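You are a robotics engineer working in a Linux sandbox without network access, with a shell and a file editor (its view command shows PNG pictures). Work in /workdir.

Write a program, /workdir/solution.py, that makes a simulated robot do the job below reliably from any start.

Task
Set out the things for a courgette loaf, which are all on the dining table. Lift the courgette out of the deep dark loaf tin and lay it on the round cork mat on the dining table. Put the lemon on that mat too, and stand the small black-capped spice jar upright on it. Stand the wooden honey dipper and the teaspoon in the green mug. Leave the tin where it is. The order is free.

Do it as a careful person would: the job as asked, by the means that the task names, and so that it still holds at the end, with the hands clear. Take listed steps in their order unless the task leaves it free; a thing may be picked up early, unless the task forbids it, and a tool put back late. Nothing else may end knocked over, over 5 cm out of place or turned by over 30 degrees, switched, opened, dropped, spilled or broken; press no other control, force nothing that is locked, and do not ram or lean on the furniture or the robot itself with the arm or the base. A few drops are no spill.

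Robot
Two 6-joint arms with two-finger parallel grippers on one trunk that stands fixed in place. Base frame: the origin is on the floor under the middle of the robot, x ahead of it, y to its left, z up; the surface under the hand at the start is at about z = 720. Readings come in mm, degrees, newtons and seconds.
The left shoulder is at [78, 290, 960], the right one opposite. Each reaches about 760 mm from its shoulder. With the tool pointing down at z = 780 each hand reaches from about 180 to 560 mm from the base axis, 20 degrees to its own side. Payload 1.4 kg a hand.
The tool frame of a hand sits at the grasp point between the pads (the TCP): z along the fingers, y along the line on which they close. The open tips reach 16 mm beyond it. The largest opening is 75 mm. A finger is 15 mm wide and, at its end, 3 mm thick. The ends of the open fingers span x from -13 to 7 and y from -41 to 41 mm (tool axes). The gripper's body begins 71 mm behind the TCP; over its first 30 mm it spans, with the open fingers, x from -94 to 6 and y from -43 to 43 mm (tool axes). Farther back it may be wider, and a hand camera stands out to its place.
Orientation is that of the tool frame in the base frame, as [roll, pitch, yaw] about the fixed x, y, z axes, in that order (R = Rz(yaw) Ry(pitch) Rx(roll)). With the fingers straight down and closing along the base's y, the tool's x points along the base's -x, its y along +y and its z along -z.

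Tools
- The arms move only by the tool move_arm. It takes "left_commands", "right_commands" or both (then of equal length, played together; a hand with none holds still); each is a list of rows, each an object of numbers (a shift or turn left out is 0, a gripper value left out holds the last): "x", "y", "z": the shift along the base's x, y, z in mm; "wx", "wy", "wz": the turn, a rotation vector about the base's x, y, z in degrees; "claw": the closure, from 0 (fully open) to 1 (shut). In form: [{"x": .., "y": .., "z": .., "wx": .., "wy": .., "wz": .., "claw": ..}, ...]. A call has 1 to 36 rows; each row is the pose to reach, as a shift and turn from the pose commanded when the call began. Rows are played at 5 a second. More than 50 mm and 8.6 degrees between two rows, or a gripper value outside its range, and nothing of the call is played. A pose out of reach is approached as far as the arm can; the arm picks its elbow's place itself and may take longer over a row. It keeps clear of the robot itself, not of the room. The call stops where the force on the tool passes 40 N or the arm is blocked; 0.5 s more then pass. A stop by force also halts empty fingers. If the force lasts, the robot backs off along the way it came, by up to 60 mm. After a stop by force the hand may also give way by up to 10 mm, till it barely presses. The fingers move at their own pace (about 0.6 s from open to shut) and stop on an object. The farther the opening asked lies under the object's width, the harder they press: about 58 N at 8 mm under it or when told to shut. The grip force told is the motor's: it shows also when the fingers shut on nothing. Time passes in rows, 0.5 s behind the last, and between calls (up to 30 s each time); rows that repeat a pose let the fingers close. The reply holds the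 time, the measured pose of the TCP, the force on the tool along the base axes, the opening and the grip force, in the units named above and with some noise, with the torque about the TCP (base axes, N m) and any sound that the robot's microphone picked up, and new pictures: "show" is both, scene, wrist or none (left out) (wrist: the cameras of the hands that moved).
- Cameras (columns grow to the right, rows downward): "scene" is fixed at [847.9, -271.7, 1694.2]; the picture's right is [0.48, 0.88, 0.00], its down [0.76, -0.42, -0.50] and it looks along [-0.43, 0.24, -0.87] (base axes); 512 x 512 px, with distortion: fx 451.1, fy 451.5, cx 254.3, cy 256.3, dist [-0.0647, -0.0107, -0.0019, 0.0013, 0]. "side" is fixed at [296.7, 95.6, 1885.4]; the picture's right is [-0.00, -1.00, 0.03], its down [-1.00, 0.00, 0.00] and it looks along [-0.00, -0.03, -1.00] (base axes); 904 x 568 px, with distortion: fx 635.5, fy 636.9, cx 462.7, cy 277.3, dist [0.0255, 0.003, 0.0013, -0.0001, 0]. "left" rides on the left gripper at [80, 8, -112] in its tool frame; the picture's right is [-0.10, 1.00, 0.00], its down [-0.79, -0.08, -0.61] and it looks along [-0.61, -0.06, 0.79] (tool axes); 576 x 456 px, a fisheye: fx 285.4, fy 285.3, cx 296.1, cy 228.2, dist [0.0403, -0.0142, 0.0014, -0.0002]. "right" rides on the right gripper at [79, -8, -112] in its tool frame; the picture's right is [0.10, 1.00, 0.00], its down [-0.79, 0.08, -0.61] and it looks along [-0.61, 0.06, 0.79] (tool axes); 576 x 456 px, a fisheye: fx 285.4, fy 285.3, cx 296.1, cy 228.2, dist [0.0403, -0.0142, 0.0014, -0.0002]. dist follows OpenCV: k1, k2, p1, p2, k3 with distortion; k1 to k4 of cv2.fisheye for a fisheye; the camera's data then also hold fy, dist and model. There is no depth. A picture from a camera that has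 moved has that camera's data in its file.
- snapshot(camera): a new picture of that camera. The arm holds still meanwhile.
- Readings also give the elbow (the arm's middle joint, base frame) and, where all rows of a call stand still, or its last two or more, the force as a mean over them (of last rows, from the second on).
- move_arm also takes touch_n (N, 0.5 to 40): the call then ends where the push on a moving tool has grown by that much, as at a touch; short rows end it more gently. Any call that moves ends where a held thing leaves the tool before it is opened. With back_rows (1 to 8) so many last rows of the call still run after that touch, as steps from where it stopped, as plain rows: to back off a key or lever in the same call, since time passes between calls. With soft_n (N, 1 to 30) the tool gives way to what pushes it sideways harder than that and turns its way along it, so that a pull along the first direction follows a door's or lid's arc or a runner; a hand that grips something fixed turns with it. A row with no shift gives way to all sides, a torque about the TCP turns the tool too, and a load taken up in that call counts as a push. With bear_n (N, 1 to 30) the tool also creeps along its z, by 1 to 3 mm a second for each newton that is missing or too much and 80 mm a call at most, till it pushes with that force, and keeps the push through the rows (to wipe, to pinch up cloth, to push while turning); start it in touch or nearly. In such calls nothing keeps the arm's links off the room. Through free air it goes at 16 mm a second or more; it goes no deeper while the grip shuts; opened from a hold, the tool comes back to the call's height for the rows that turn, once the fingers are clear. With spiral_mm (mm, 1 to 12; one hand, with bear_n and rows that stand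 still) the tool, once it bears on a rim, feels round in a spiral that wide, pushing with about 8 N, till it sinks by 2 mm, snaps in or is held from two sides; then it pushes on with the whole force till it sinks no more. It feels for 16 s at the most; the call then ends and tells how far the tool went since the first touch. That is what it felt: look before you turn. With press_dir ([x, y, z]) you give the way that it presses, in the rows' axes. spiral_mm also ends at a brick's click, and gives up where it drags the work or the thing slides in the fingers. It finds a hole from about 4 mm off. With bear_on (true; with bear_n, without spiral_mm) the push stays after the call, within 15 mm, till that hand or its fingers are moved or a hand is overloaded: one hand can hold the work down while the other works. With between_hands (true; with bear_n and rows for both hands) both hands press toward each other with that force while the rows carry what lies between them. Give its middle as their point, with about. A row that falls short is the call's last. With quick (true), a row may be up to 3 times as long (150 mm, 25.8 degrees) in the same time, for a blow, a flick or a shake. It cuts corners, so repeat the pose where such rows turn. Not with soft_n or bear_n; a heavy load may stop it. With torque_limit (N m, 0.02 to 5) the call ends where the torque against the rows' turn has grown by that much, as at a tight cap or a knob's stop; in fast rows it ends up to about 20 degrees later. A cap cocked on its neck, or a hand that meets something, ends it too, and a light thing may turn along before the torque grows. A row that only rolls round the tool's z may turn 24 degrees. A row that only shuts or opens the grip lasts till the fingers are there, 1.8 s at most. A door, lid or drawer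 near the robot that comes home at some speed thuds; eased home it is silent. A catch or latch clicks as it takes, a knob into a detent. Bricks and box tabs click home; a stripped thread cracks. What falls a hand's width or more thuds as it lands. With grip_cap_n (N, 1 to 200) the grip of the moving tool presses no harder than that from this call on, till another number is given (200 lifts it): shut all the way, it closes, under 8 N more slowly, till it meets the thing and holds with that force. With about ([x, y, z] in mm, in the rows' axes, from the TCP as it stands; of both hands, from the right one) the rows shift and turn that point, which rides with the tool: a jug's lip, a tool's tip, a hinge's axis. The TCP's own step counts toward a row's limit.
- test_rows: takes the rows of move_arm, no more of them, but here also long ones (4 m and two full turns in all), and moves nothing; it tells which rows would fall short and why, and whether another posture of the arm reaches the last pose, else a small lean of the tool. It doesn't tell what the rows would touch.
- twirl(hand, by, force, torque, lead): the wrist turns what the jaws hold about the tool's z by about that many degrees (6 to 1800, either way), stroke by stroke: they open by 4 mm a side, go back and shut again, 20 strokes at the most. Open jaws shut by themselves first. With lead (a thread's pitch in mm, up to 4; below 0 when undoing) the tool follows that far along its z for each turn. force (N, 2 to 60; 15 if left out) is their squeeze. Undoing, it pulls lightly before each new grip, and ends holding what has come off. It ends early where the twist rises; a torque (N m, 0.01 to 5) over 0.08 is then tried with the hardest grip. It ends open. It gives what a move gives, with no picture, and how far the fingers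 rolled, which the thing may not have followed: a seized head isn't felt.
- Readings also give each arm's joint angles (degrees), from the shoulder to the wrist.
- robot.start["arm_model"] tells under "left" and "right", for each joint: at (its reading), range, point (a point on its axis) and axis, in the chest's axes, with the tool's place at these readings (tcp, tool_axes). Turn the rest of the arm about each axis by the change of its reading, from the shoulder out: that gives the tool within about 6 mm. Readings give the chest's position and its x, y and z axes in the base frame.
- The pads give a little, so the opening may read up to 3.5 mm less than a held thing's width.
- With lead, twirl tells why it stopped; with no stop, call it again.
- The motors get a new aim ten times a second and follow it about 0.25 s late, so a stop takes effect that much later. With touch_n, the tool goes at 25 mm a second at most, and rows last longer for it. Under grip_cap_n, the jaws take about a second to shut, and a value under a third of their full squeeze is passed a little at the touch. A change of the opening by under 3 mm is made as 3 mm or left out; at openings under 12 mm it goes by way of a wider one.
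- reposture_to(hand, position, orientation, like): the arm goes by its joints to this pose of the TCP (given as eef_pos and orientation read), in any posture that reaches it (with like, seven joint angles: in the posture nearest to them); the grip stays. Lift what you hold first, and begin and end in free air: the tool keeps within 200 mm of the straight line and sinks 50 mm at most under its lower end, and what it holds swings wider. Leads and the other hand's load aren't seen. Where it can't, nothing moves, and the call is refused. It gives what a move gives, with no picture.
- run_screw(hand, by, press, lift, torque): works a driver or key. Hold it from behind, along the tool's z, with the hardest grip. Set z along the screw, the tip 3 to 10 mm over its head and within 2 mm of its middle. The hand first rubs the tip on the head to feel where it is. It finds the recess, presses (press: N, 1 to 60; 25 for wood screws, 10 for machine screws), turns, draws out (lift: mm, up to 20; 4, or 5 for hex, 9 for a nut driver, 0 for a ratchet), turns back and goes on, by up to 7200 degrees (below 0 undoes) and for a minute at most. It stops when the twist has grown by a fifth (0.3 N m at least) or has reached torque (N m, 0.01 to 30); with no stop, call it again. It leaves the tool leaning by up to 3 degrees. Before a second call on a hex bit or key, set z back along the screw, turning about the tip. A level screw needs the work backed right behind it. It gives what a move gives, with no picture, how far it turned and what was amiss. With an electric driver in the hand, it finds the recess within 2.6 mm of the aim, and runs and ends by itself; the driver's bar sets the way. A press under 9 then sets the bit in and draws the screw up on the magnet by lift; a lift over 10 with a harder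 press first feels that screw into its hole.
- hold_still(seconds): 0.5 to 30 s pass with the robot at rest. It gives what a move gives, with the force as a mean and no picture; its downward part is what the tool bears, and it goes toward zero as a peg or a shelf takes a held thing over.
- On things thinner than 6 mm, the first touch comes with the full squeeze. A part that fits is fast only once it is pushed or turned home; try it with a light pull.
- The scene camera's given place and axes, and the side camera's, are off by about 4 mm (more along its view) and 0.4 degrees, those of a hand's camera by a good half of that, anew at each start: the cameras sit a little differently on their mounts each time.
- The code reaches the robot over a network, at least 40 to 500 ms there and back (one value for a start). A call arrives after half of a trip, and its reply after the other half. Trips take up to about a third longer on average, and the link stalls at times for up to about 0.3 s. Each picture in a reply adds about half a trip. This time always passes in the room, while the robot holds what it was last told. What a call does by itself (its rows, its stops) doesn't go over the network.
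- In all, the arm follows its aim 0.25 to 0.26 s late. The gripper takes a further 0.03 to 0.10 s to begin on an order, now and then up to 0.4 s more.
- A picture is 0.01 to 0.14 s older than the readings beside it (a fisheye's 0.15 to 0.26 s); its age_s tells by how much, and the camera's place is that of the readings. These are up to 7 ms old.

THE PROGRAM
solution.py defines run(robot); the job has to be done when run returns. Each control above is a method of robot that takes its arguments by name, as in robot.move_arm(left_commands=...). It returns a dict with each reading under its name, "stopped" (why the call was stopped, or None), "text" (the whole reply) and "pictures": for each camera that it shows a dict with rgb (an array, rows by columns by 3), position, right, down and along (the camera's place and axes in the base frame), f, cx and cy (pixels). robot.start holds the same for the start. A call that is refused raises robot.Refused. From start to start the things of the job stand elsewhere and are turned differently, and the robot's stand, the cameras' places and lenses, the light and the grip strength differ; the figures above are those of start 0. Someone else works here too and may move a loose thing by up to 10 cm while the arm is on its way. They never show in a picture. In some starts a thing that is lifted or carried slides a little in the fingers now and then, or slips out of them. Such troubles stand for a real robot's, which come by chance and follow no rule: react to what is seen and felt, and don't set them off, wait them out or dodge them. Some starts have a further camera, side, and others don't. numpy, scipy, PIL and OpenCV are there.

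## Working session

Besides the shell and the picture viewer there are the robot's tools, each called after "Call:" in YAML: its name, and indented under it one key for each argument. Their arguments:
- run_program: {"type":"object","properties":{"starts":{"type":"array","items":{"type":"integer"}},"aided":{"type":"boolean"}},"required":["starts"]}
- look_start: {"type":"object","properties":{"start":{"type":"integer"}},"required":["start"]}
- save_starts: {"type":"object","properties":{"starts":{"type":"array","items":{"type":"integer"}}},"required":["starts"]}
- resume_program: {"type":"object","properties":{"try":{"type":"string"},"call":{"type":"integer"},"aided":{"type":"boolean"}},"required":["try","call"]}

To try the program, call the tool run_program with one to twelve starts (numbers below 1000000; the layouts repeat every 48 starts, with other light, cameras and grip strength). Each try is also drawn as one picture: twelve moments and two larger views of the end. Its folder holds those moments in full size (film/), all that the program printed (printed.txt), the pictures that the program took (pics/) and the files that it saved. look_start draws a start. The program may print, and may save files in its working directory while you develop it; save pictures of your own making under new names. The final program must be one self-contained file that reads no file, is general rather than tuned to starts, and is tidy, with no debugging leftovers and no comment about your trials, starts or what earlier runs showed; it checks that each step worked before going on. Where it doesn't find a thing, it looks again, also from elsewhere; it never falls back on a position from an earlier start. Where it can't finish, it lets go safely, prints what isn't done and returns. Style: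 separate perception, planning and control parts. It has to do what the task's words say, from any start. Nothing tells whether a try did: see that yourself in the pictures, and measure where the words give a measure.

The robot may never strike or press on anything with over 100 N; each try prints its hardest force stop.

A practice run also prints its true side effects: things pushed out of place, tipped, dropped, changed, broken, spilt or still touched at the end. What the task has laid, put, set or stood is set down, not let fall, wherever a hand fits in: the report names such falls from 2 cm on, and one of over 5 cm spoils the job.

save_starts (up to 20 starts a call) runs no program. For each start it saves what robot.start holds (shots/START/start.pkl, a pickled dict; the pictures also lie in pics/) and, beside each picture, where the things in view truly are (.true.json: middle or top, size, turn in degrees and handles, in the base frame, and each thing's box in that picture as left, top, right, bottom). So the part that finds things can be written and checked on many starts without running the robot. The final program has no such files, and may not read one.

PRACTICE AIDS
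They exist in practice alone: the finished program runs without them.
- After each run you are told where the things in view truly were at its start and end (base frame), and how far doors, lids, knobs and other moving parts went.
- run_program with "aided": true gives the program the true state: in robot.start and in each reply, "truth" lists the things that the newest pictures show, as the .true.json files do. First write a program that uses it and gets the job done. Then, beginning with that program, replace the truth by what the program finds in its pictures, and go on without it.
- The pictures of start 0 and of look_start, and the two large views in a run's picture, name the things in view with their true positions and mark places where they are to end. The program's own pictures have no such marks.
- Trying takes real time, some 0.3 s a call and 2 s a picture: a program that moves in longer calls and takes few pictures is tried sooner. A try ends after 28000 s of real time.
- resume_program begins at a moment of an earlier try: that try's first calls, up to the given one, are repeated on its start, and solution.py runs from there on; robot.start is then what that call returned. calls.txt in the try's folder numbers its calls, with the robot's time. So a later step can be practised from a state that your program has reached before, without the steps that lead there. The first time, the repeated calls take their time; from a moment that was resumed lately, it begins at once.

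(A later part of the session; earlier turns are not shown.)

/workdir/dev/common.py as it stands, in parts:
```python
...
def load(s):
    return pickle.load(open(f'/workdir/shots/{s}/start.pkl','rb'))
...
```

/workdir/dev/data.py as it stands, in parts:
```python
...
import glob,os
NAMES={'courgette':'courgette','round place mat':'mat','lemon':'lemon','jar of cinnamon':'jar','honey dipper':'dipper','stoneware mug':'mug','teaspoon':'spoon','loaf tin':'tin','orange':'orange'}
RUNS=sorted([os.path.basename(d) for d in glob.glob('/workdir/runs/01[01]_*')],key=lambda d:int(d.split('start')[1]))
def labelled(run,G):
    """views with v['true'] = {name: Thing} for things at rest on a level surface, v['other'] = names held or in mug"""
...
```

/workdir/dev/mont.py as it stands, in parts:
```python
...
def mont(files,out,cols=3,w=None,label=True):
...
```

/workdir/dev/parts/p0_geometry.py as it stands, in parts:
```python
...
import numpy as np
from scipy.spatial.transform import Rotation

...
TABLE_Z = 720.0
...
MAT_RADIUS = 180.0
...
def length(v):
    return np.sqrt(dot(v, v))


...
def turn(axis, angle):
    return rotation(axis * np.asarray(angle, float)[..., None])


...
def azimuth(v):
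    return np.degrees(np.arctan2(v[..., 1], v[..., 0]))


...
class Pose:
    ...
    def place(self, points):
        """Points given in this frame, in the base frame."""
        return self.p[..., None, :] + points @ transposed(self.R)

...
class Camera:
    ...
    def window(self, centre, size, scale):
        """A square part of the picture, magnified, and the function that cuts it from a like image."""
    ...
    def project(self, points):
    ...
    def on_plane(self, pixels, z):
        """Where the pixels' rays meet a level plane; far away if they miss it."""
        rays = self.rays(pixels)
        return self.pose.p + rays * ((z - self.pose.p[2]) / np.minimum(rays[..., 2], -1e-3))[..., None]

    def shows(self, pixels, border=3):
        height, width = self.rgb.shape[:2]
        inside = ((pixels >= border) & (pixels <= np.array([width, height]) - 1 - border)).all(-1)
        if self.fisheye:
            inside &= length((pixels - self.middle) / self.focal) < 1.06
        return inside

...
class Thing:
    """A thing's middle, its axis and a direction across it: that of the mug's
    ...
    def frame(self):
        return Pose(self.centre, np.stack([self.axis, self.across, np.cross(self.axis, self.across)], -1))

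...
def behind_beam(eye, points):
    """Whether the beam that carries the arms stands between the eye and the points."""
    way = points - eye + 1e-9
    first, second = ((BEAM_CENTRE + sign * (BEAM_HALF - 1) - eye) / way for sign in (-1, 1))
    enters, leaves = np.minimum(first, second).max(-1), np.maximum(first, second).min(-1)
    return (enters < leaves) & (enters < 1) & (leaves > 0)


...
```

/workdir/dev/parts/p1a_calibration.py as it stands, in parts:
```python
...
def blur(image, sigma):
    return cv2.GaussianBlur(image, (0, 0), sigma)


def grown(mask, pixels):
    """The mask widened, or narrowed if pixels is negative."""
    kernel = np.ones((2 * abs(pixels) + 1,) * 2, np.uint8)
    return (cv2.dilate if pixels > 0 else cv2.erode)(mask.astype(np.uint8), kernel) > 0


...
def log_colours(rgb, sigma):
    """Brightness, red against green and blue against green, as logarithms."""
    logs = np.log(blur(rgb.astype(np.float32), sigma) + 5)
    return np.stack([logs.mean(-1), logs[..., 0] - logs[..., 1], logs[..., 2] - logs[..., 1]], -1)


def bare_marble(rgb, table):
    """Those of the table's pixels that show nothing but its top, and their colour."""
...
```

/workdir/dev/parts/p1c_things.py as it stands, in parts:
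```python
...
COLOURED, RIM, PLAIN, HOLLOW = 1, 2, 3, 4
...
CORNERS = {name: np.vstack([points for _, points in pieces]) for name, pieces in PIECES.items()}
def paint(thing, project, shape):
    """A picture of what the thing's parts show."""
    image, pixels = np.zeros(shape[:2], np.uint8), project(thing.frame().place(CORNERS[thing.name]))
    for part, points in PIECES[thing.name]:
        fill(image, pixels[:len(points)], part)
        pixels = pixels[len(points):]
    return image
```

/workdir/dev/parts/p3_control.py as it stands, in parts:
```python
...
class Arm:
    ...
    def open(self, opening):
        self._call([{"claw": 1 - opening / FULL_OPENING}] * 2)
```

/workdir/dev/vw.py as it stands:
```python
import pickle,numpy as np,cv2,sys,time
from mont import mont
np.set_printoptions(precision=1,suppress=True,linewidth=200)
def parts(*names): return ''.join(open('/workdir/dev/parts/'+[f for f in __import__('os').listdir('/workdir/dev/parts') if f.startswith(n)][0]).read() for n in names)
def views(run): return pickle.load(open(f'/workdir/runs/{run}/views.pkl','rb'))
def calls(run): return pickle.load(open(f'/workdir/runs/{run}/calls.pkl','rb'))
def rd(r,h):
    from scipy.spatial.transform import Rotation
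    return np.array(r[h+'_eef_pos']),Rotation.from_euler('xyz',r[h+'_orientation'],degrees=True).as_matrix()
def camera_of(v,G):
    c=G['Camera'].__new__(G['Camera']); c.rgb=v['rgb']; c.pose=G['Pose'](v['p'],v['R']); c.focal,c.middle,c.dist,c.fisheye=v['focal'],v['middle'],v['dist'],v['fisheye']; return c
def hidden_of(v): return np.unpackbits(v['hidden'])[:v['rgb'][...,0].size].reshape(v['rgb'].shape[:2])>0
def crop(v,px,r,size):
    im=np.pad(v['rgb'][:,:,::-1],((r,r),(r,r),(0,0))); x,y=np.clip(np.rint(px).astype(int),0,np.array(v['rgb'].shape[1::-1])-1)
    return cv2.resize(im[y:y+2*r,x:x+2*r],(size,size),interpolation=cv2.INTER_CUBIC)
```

```bash
cd /workdir/dev; cat >> parts/p1c_things.py <<'E'


# The hue and the chroma of the coloured things against the marble's white,
# each as a range with soft ends.
TINTS = {"courgette": ((-45, -32, -8, 0), (0.22, 0.38, 2, 3)),
         "lemon": ((-4, 0, 11, 14), (0.35, 0.7, 4, 5)),
         "orange": ((11, 14, 55, 62), (0.42, 0.6, 3, 4)),
         "mug": ((-70, -55, -27, -18), (0.05, 0.12, 0.33, 0.45)),
         "dipper": ((22, 28, 41, 46), (0.1, 0.2, 0.58, 0.7))}


def ramp(values, zero, one):
    return np.clip((values - zero) / (one - zero), 0, 1)


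def disc(diameter):
    return cv2.getStructuringElement(cv2.MORPH_ELLIPSE, (2 * max(round(diameter / 2), 1) + 1,) * 2)


def evidence(name, colours, pixels_per_mm):
    """How much each pixel looks like the thing, from 0 to 1."""
    light, red, blue = np.moveaxis(colours, -1, 0)
    hue, chroma = np.degrees(np.arctan2(red, -blue)), np.hypot(red, blue)
    if name in TINTS:
        return np.prod([ramp(values, *ends[:2]) * ramp(values, *ends[:1:-1])
                        for values, ends in zip((hue, chroma), TINTS[name])], 0)
    if name == "tin":
        return ramp(light, -0.35, -0.85)
    if name == "jar":
        return ramp(light, -0.7, -1.4) * ramp(chroma, 0.35, 0.2)
    streaks = cv2.morphologyEx(np.ascontiguousarray(light), cv2.MORPH_BLACKHAT, disc(16 * pixels_per_mm))
    return ramp(streaks, 0.06, 0.22) * ramp(chroma, 0.25, 0.15)


def doubled_slopes(image):
    """The squared slopes of an image, as vectors at twice their angle."""
    x, y = cv2.Sobel(image, -1, 1, 0, scale=0.125), cv2.Sobel(image, -1, 0, 1, scale=0.125)
    return x * x - y * y, 2 * x * y, x * x + y * y


class View:
    """A picture, which of its pixels are free of the robot, and which have the table behind them."""

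    def __init__(self, camera, hidden, calibration):
        self.camera = camera
        points = camera.on_plane(camera.pixels(), TABLE_Z)
        self.hidden = hidden
        self.free = camera.shows(camera.pixels()) & ~hidden & ~grown(behind_beam(camera.pose.p, points), 2)
        self.table = self.free & (calibration.edge_room(points[..., :2]) > 3)
        from_mat = length(points[..., :2] - calibration.part("mat"))
        self.marble = self.table & (from_mat > MAT_RADIUS + 12)
        self.mat_rim = np.abs(from_mat - MAT_RADIUS + 3) < 12
        self.white = None


class Sight:
    """What a view tells about a thing near the place where it is supposed to be."""

    SIZE = 140
    LEVELS = np.array([0, 1, 1, 0.5, 2] + [0] * 251, np.float32)

    def __init__(self, view, thing, known):
        pixels = view.camera.project(thing.frame().place(CORNERS[thing.name]))
        self.sharpness = view.camera.focal[0] / length(thing.centre - view.camera.pose.p)
        scale = min(self.SIZE / (np.ptp(pixels, axis=0).max() + 50 * self.sharpness), 2.0)
        self.camera, cut = view.camera.window((pixels.min(0) + pixels.max(0)) / 2, self.SIZE, scale)
        self.known = cut(known).astype(np.float32)
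        self.halo = disc(14 * scale * self.sharpness)
        colours = log_colours(self.camera.rgb, 0.8) - view.white.astype(np.float32)
        self.likeness = ((evidence(thing.name, colours, scale * self.sharpness) - 0.35) * self.known).astype(np.float32)
        cosine, sine, square = (part @ np.float32([1, 2, 1]) for part in doubled_slopes(colours))
        weight = self.known / (cv2.dilate(square, disc(7)) + (0.025 / max(scale, 1)) ** 2)
        self.edges = cosine * weight, sine * weight
        inside = paint(thing, self.camera.project, self.known.shape) > 0
        self.share = self.known[inside].sum() / max(inside.sum(), 1)

    def agreement(self, thing):
        """How well the thing's colours and its edges match the picture. Each counts up to its share in view."""
        parts = paint(thing, self.camera.project, self.known.shape)
        inside = (parts == COLOURED) | (parts == HOLLOW) & (thing.name == "tin")
        around = (cv2.dilate(inside.view(np.uint8), self.halo) > 0) & ~inside & (parts != RIM) & (parts != PLAIN)
        colour = self.likeness[inside].sum() / (inside.sum() + 1) - self.likeness[around].sum() / (around.sum() + 1)
        cosine, sine, square = doubled_slopes(cv2.blur(cv2.LUT(parts, self.LEVELS), (2, 2)))
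        return colour, (np.vdot(cosine, self.edges[0]) + np.vdot(sine, self.edges[1])) / (square.sum() + 1e-6)
E
cat > t37.py <<'E'
# show evidence / edges for sights at truth
from data import *
from types import SimpleNamespace
exec(parts('p0','p1a','p1b','p1c_th'))
class Cal:
    def __init__(s,v): s.v=v
    def part(s,k): return s.v[k]
    def edge_room(s,xy): return s.v['table'][2]-length(xy-s.v['table'][:2])
name=sys.argv[1]; rng=np.random.default_rng(int(sys.argv[2])); ims=[]
for run in rng.permutation(RUNS):
    V=labelled(run,globals()); n=0
    for i in rng.permutation(len(V)):
        v=V[i]
        if name not in v['true'] or v['held'] or (v['name']=='scene' and i>0): continue
        view=View(v['cam'],v['hid'],Cal(v)); th=v['true'][name]
        cover=np.zeros(v['hid'].shape,bool)
        for o,t in v['true'].items():
            if o not in(name,'mat'):
                p=paint(t,v['cam'].project,cover.shape); cover|=(p>0)&((p!=HOLLOW)|(name!='courgette'))
        view.white=bare_marble(v['cam'].rgb,view.marble&~cover)[1]
        s=Sight(view,th,(view.free if name in('lemon','courgette','orange') else view.table)&~grown(cover,2))
        if s.share<0.5: continue
        im=s.camera.rgb[:,:,::-1].copy(); p=paint(th,s.camera.project,im.shape)
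        e=np.dstack([np.clip(s.likeness+.35,0,1)*s.known*255]*3).astype(np.uint8); e[s.known==0]=(90,0,0); e[cv2.morphologyEx(p,cv2.MORPH_GRADIENT,np.ones((2,2),np.uint8))>0,2]=255
        a=s.agreement(th); cv2.putText(im,f'{a[0]:.2f} {a[1]:.2f} {s.share:.1f}',(1,10),0,.38,(0,255,255),1)
        ims.append(np.hstack([im,e])); n+=1
        if n==3: break
mont(ims[:56],'a.png',7)
E
python3 t37.py spoon 0
```

```text
(no output)
```

View /workdir/dev/a.png

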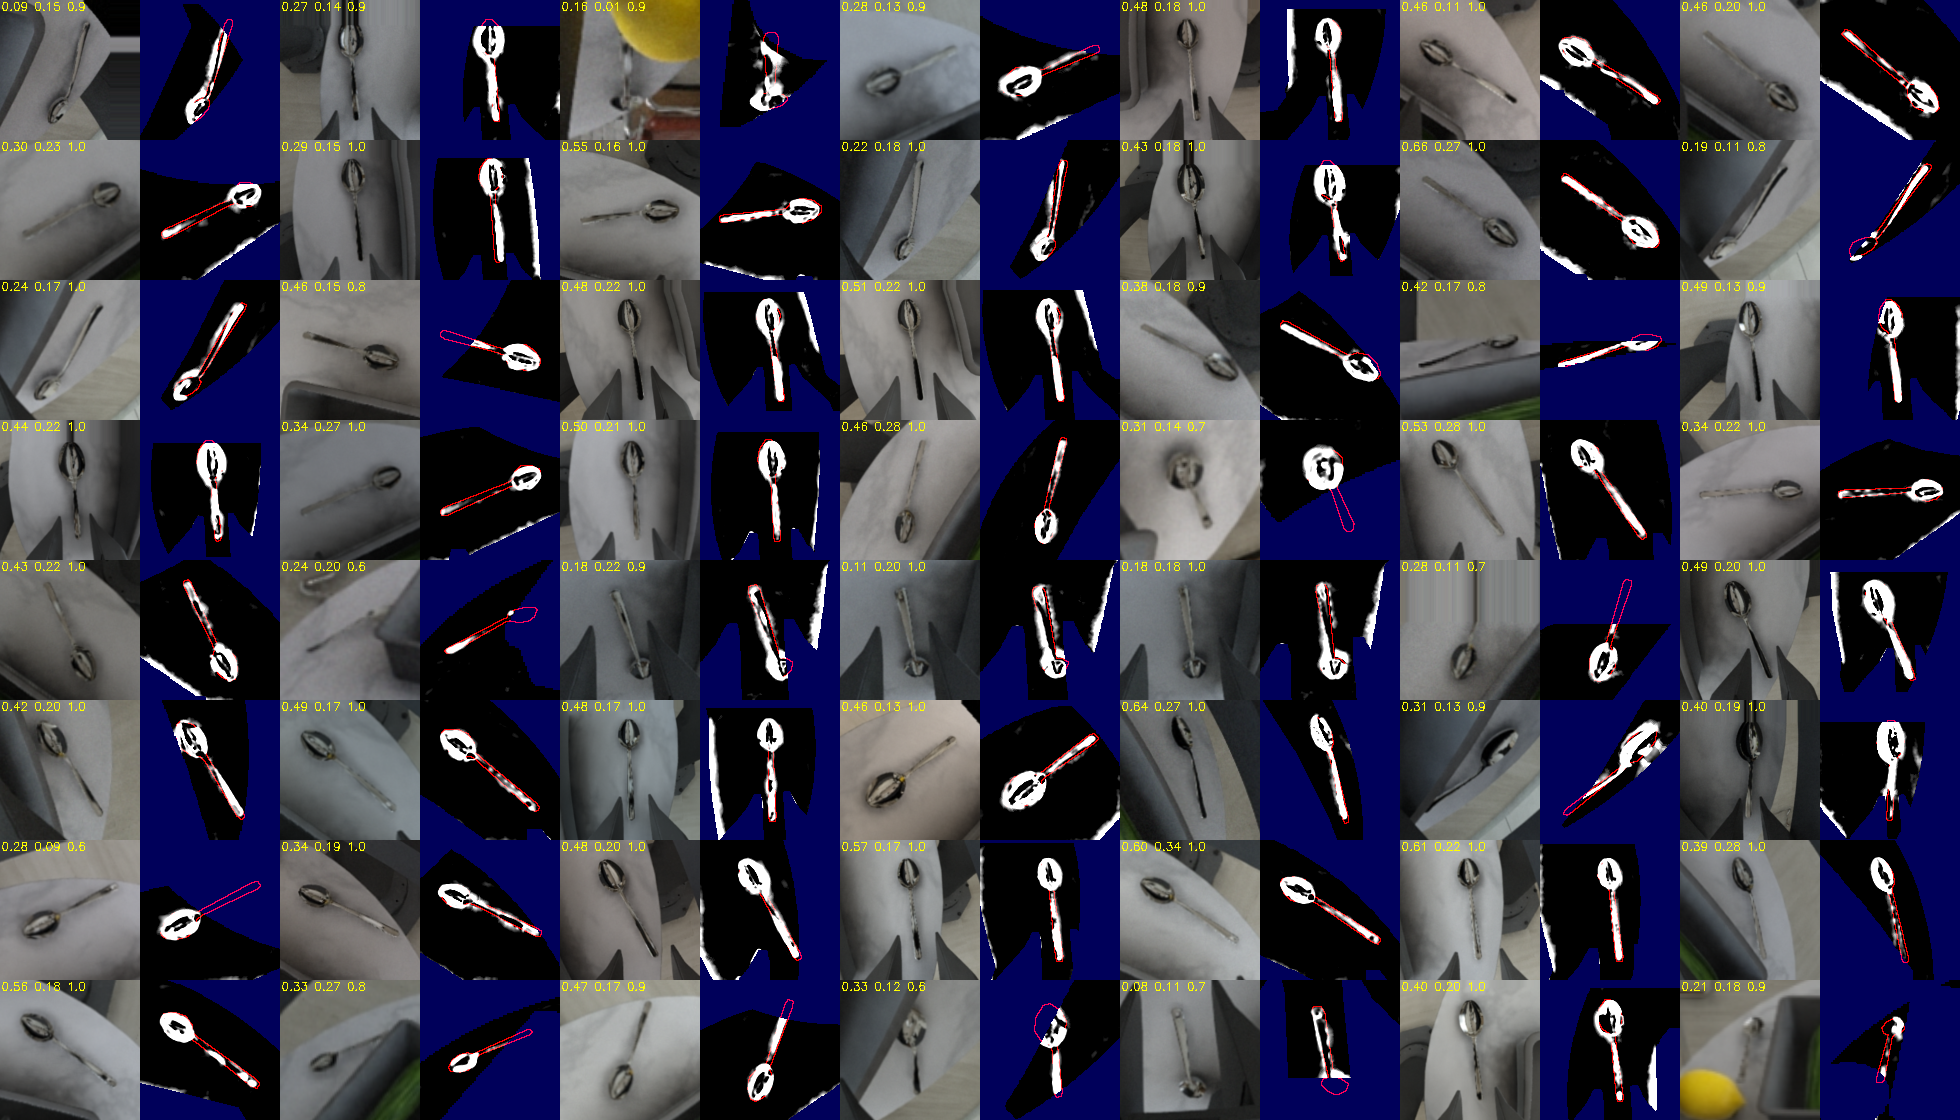

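```bash
cd /workdir/dev; python3 t37.py jar 0; cp a.png b.png; python3 t37.py tin 0
```

```text
(no output)
```

View /workdir/dev/b.png

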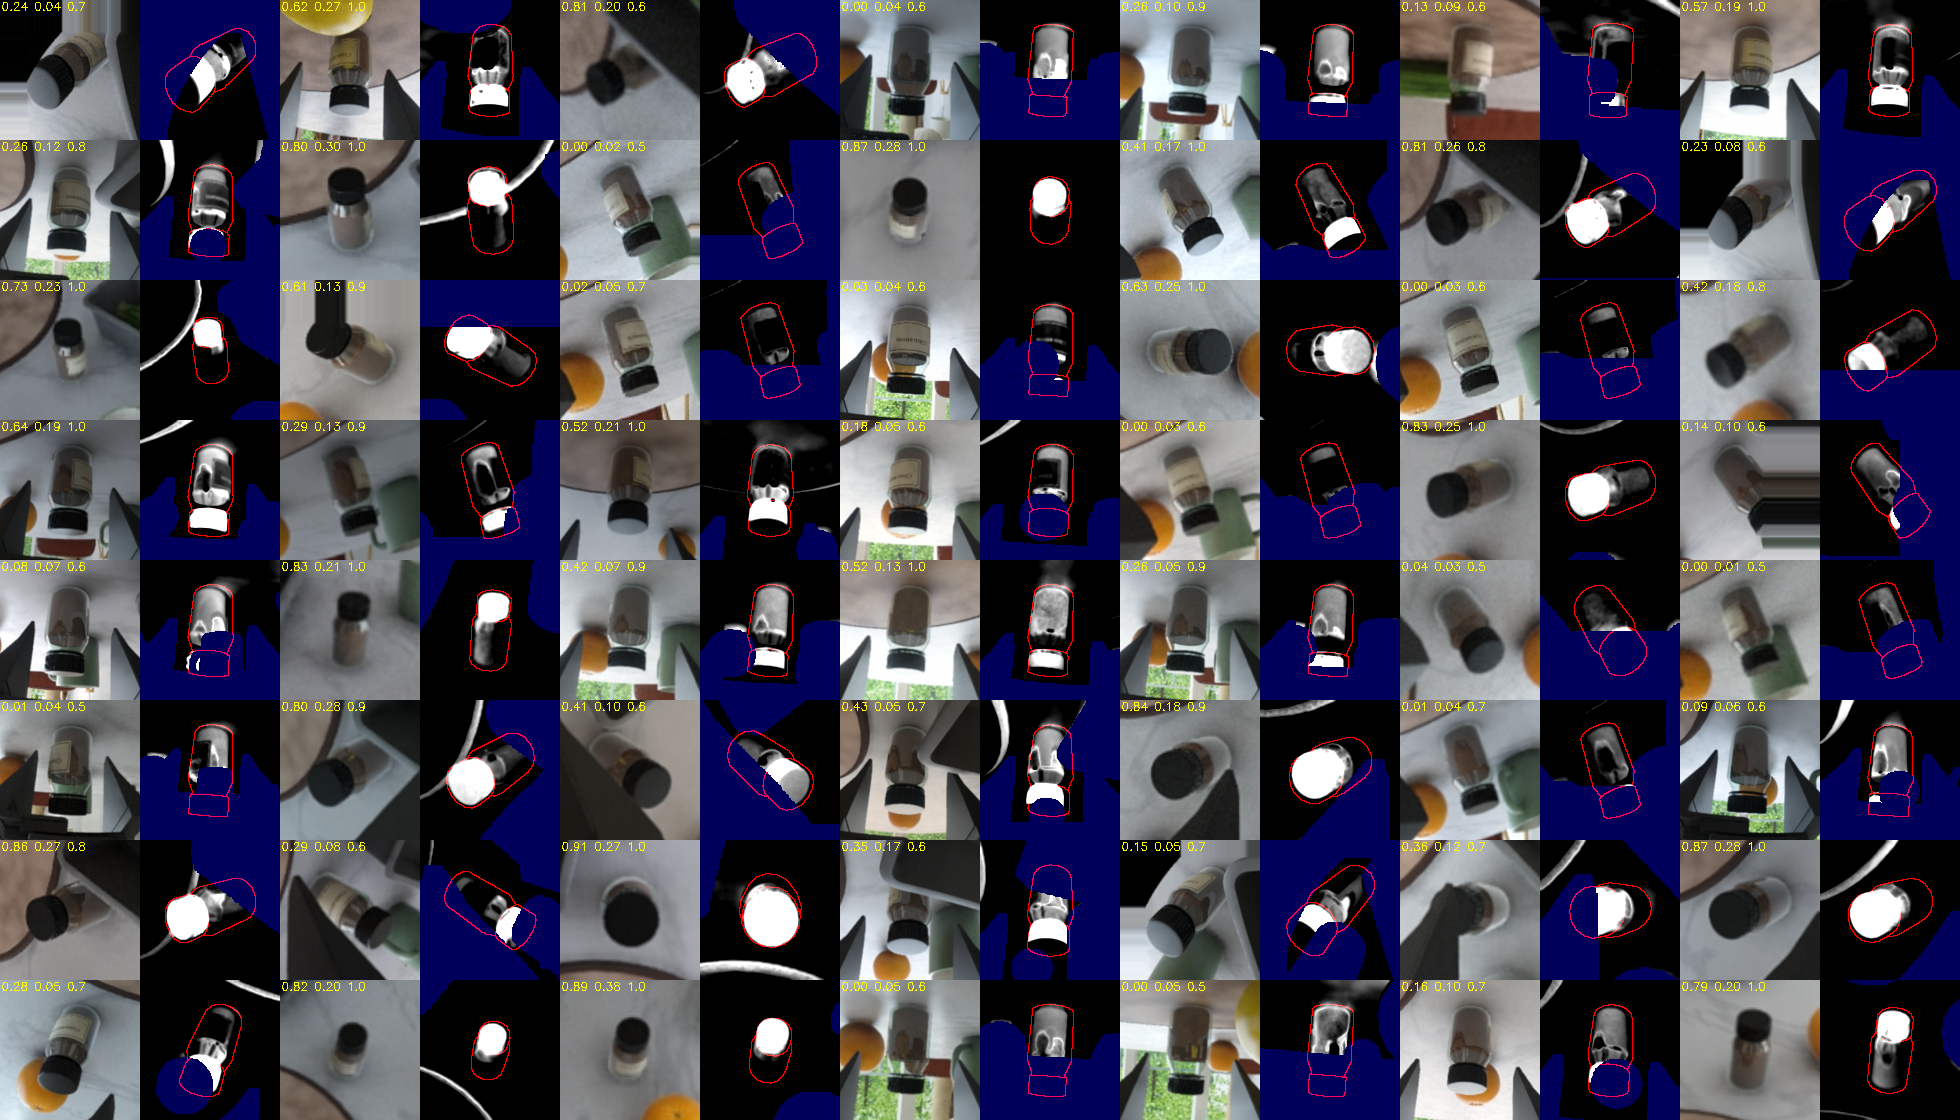

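View /workdir/dev/a.png

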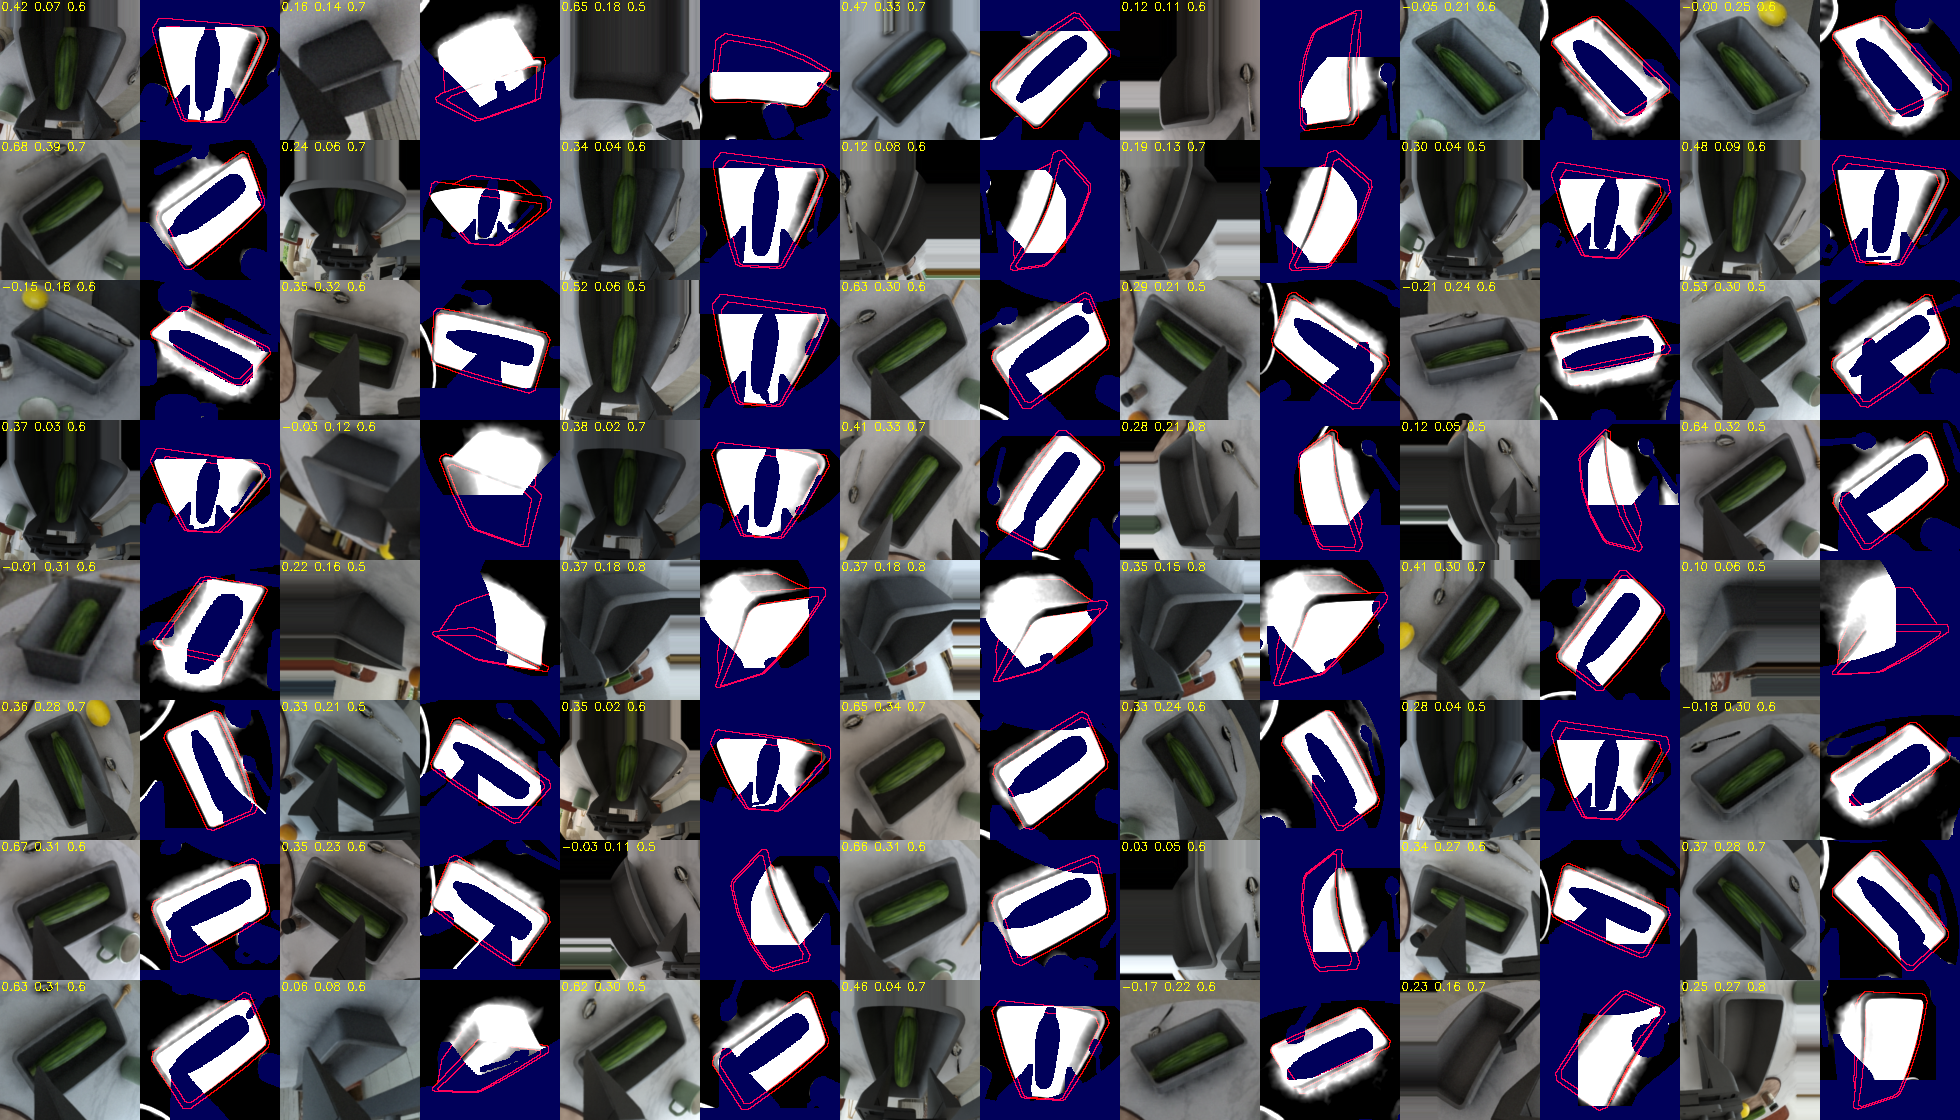

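```bash
cd /workdir/dev; sed -i 's/cv2.blur(cv2.LUT(parts, self.LEVELS), (2, 2))/cv2.GaussianBlur(cv2.LUT(parts, self.LEVELS), (3, 3), 0)/' parts/p1c_things.py
sed -i 's/^from scipy.spatial.transform import Rotation/from scipy.optimize import minimize\nfrom scipy.spatial.transform import Rotation/' parts/p0_geometry.py
cat > t38.py <<'E'
# local fit errors from perturbed truth
from data import *
exec(parts('p0','p1a','p1b','p1c_th'))
cv2.setNumThreads(1)
class Cal:
    def __init__(s,v): s.v=v
    def part(s,k): return s.v[k]
    def edge_room(s,xy): return s.v['table'][2]-length(xy-s.v['table'][:2])
def mv(th,p):
    R=turn(Z,np.degrees(p[2]/th.size*1.5)); return Thing(th.name,th.centre+[p[0],p[1],0],R@th.axis,R@th.across)
def fit(th,s,wc,we):
    def f(p):
        c,e=s.agreement(mv(th,p)); return -(wc*c+we*e)+0.004*np.log1p(p@p/25)
    p=np.zeros(3)
    for step in (7,-2.5):
        r=minimize(f,p,method='Nelder-Mead',options=dict(initial_simplex=p+step*np.vstack([np.zeros(3),np.eye(3)]),xatol=0.5,fatol=0.003,maxfev=70)); p=r.x
    return mv(th,p)
out=[]; rng=np.random.default_rng(0); W=[(1,0),(1,1),(0.3,1)]
for run in RUNS[int(sys.argv[1])::2]:
    V=labelled(run,globals())
    for i,v in enumerate(V):
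        if v['held'] or (v['name']=='scene' and i>0 and rng.random()>0.3): continue
        view=View(v['cam'],v['hid'],Cal(v)); P={o:paint(t,v['cam'].project,v['hid'].shape) for o,t in v['true'].items() if o!='mat'}
        view.white=bare_marble(v['cam'].rgb,view.marble&~(sum(p>0 for p in P.values())>0))[1]
        for name in P:
            th=v['true'][name]; cover=np.zeros(v['hid'].shape,bool); d=lambda t:length(t.centre-v['cam'].pose.p)
            if (P[name]>0).sum()<30 or name=='orange' and 'orange' not in v['listed']: continue
            for o,p in P.items():
                if o!=name and (d(v['true'][o])<d(th) or name=='spoon' or o=='tin' and name in('jar','courgette')) and name!='tin': cover|=(p>0)&((p!=HOLLOW)|(name!='courgette'))
            st=mv(th,rng.normal(size=3)*4)
            s=Sight(view,st,(view.free if name in('lemon','courgette','orange','jar') else view.table)&~grown(cover,2))
            if s.share<0.3: continue
            row=[name,run,i,s.sharpness,s.share]
            for wc,we in W:
                t0=time.time(); r=fit(st,s,wc,we); o=r.centre-th.centre
                yaw=(azimuth(r.across)-azimuth(th.across)+180)%360-180
                row.append([o@th.axis if not th.upright else o[0],o@th.across if not th.upright else o[1],yaw,*s.agreement(r),time.time()-t0])
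            out.append(row)
pickle.dump(out,open(f'fit{sys.argv[1]}.pkl','wb'))
E
cat > t39.py <<'E'
import pickle,numpy as np
np.set_printoptions(precision=1,suppress=True,linewidth=200)
O=sum((pickle.load(open(f'fit{k}.pkl','rb')) for k in (0,1)),[])
for name in ('tin','mug','orange','lemon','courgette','jar','dipper','spoon'):
  for lo,hi in ((0,.5),(.5,1.15),(1.15,9)):
    for sl,sh in ((.3,.65),(.65,2)):
        R=[r for r in O if r[0]==name and lo<=r[3]<hi and sl<=r[4]<sh]
        if len(R)<4: continue
        s=f'{name:9} {lo:4} {sl:4} n{len(R):4} '
        for k in range(5,len(R[0])):
            A=np.array([r[k] for r in R]); sha=np.array([r[4] for r in R]); d=np.hypot(A[:,0],A[:,1])
            s+='| d%4.1f %4.1f y%4.1f '%(np.median(d),np.percentile(d,95),np.percentile(abs(A[:,2]),95))
            if k==6: s+='c%.2f %.2f e%.2f %.2f '%(*np.percentile(A[:,3]/sha,[5,50]),*np.percentile(A[:,4]/sha,[5,50]))
        print(s)
print(np.mean([r[6][5] for r in O]))
E
export OMP_NUM_THREADS=1; time (python3 t38.py 0 & python3 t38.py 1; wait); python3 t39.py
```

```text
tin          0 0.65 n  48 | d39.2 75.4 y20.9 | d37.8 60.2 y10.0 c0.31 0.77 e0.16 0.23 | d 3.1 29.5 y 2.5 
tin        0.5  0.3 n  67 | d20.2 73.7 y19.8 | d10.8 53.0 y20.3 c0.19 0.67 e0.04 0.23 | d 4.9 26.9 y 4.3 
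tin        0.5 0.65 n  68 | d 7.9 39.0 y 8.8 | d 3.4 16.7 y 5.9 c0.40 0.76 e0.13 0.30 | d 2.4 12.9 y 4.3 
tin       1.15  0.3 n  70 | d12.9 79.2 y20.8 | d12.2 46.0 y10.2 c0.21 0.75 e0.07 0.17 | d 6.2 13.6 y 3.3 
tin       1.15 0.65 n  53 | d 8.0 23.4 y 7.9 | d 6.7 14.6 y 5.7 c0.27 0.73 e0.11 0.18 | d 6.6 12.9 y 5.4 
mug          0 0.65 n  49 | d 1.4  2.7 y 2.5 | d 1.3  2.6 y 3.3 c0.78 0.83 e0.35 0.40 | d 1.3  2.8 y 6.0 
mug        0.5  0.3 n  65 | d 6.0 16.8 y15.8 | d 6.1 13.6 y14.8 c0.68 0.86 e0.18 0.32 | d 6.2 13.2 y 8.6 
mug        0.5 0.65 n 117 | d 2.9  9.4 y 9.4 | d 2.7  8.9 y 8.1 c0.59 0.83 e0.21 0.32 | d 2.8  8.6 y 9.8 
mug       1.15  0.3 n  16 | d 8.4 17.8 y13.6 | d 5.9 26.3 y11.7 c0.67 0.84 e0.16 0.24 | d 4.4  7.3 y 6.7 
mug       1.15 0.65 n  25 | d 4.4 12.0 y 7.6 | d 4.9  8.3 y 7.8 c0.67 0.84 e0.16 0.35 | d 4.1  8.5 y 8.5 
orange       0 0.65 n  25 | d 0.9  1.5 y20.6 | d 1.6  2.7 y21.2 c0.79 0.85 e0.56 0.62 | d 2.1  3.1 y26.0 
orange     0.5  0.3 n  45 | d 2.5 18.7 y40.7 | d 2.6  9.4 y23.4 c0.66 0.86 e0.28 0.63 | d 2.7  9.7 y20.7 
orange     0.5 0.65 n  80 | d 2.1 11.9 y35.2 | d 1.9  4.9 y32.8 c0.69 0.81 e0.35 0.52 | d 2.2  5.1 y32.2 
lemon        0 0.65 n  48 | d 5.2  7.9 y12.8 | d 5.4  8.6 y14.7 c0.74 0.89 e0.42 0.54 | d 5.5 10.3 y17.6 
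lemon      0.5  0.3 n  11 | d 5.9 38.0 y39.3 | d 4.5 35.8 y19.8 c0.77 0.87 e0.33 0.60 | d 4.0 29.9 y20.3 
lemon      0.5 0.65 n  46 | d 5.3 17.5 y34.0 | d 4.7 10.8 y20.0 c0.74 0.87 e0.37 0.47 | d 3.4 10.3 y16.3 
lemon     1.15  0.3 n  12 | d14.1 19.9 y50.8 | d 5.5 12.9 y32.5 c0.63 0.95 e0.27 0.64 | d 4.7  8.6 y15.6 
lemon     1.15 0.65 n  83 | d 3.0  7.9 y11.1 | d 3.7  7.4 y10.5 c0.71 0.84 e0.33 0.51 | d 3.8  7.4 y13.1 
courgette    0  0.3 n  15 | d60.6 122.7 y62.6 | d18.1 103.0 y61.0 c0.71 0.86 e0.39 0.53 | d15.6 92.5 y47.3 
courgette    0 0.65 n  42 | d 2.9  8.8 y 2.2 | d 2.3  6.2 y 1.8 c0.73 0.90 e0.34 0.44 | d 2.6  6.4 y 1.9 
courgette  0.5  0.3 n  39 | d 3.8 19.4 y17.2 | d 3.7 15.9 y 9.6 c0.71 0.86 e0.38 0.50 | d 4.5 16.6 y 7.2 
courgette  0.5 0.65 n  74 | d 2.9 10.9 y 3.6 | d 2.6  8.1 y 2.7 c0.78 0.86 e0.43 0.54 | d 2.9  8.0 y 3.1 
courgette 1.15 0.65 n  88 | d 3.2 12.4 y 3.3 | d 2.4 11.3 y 2.6 c0.67 0.85 e0.40 0.49 | d 2.4 11.6 y 2.5 
jar          0 0.65 n  46 | d 1.4  4.2 y20.0 | d 2.8  5.6 y23.3 c0.59 0.80 e0.34 0.42 | d 3.0  6.0 y22.7 
jar        0.5  0.3 n  33 | d 8.0 37.0 y19.9 | d 5.4 27.0 y23.5 c0.00 0.09 e0.08 0.21 | d 5.3 24.0 y16.5 
jar        0.5 0.65 n  89 | d 2.9 15.3 y21.5 | d 3.3 11.7 y24.7 c0.11 0.68 e0.18 0.34 | d 3.4 10.7 y20.4 
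jar       1.15  0.3 n  11 | d 8.8 22.7 y20.3 | d 1.8  3.8 y14.0 c0.27 0.66 e0.09 0.42 | d 2.4  5.1 y12.2 
jar       1.15 0.65 n  68 | d 6.6 23.6 y34.3 | d 3.0 19.4 y25.6 c0.23 0.62 e0.17 0.28 | d 3.2 16.1 y24.0 
dipper       0  0.3 n  12 | d 3.3 16.2 y10.8 | d 2.9  7.9 y 7.2 c0.56 0.85 e0.28 0.52 | d 3.2 11.0 y 6.7 
dipper       0 0.65 n  31 | d 2.5  5.4 y 1.4 | d 2.5  5.6 y 1.3 c0.70 0.87 e0.32 0.52 | d 2.4  5.1 y 1.7 
dipper     0.5  0.3 n  31 | d 4.3 35.2 y41.7 | d 4.8 32.9 y35.9 c0.72 0.92 e0.23 0.42 | d 4.9 16.1 y15.5 
dipper     0.5 0.65 n  54 | d 2.4  9.0 y11.5 | d 2.4  7.0 y 5.3 c0.66 0.83 e0.24 0.45 | d 2.5  9.0 y 4.4 
dipper    1.15 0.65 n  46 | d 2.2  4.9 y 1.1 | d 2.0  5.1 y 1.1 c0.72 0.87 e0.32 0.45 | d 2.2  4.9 y 1.1 
spoon        0  0.3 n  13 | d 3.6  9.2 y 6.1 | d 2.0  9.1 y 4.5 c0.40 0.75 e0.24 0.48 | d 3.6  9.6 y 4.8 
spoon        0 0.65 n  13 | d 3.0  7.7 y 6.5 | d 2.5  4.9 y 3.9 c0.33 0.51 e0.25 0.31 | d 2.7  6.0 y 5.7 
spoon      0.5  0.3 n  18 | d 5.3 19.1 y12.2 | d 6.3 24.5 y 6.7 c0.18 0.50 e0.11 0.24 | d 4.6 19.4 y 7.6 
spoon      0.5 0.65 n  69 | d 2.4 10.3 y 8.5 | d 2.1 10.6 y 7.0 c0.26 0.45 e0.17 0.24 | d 2.3  8.6 y 6.8 
spoon     1.15  0.3 n   7 | d 5.6 27.4 y25.9 | d 5.0 20.9 y20.7 c0.20 0.53 e0.10 0.16 | d 4.1 19.3 y20.3 
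spoon     1.15 0.65 n  65 | d 2.8 12.4 y 8.5 | d 2.8  9.4 y 4.9 c0.37 0.51 e0.17 0.22 | d 3.5  8.8 y 4.4 
0.038855257551227
real	2m9.492s
user	4m7.756s
sys	0m1.215s
```

```bash
cd /workdir/dev; cat > t40.py <<'E'
from data import *
exec(parts('p0','p1a','p1b','p1c_th'))
O=sum((pickle.load(open(f'fit{k}.pkl','rb')) for k in (0,1)),[])
name=sys.argv[1]; lo,hi=float(sys.argv[2]),float(sys.argv[3]); k=int(sys.argv[4])
R=[r for r in O if r[0]==name and lo<=r[3]<hi and r[4]>.65]
A=np.array([r[k] for r in R]); print('mean',A[:,:3].mean(0),'sd',A[:,:3].std(0))
R.sort(key=lambda r:-np.hypot(*r[k][:2])); R=R[:16]+R[16::max((len(R)-16)//16,1)][:16]; ims=[]; C={}
for r in R:
    if r[1] not in C: C={r[1]:labelled(r[1],globals())}
    v=C[r[1]][r[2]]; th=v['true'][name]; px=v['cam'].project(th.frame().place(CORNERS[name]))
    cam,_=v['cam'].window((px.min(0)+px.max(0))/2,250,250/(np.ptp(px,axis=0).max()*1.3+10))
    e=r[k]; a,b=(X,Y) if th.upright else (th.axis,th.across); Rz=turn(Z,e[2]); f=Thing(name,th.centre+e[0]*a+e[1]*b,Rz@th.axis,Rz@th.across)
    im=cam.rgb[:,:,::-1].copy()
    for t,c in ((th,(0,0,255)),(f,(255,255,0))): im[cv2.morphologyEx(paint(t,cam.project,im.shape),cv2.MORPH_GRADIENT,np.ones((2,2),np.uint8))>0]=c
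    cv2.putText(im,f'{r[1][9:]}/{r[2]} {e[0]:.0f} {e[1]:.0f} {e[2]:.0f}',(2,14),0,.5,(0,255,255),1); ims.append(im)
mont(ims,'a.png',8)
E
python3 t40.py lemon 1.15 9 6; cp a.png b.png;  python3 t40.py lemon 0 .5 6; python3 t40.py jar 1.15 9 6
```

```text
mean [ 2.9 -0.3 -0.3] sd [2.2 1.8 5.7]
mean [ 4.  -0.2 -1. ] sd [2.8 2.9 7.5]
mean [ 3.   1.5 -2.1] sd [ 6.   4.1 16.6]
```

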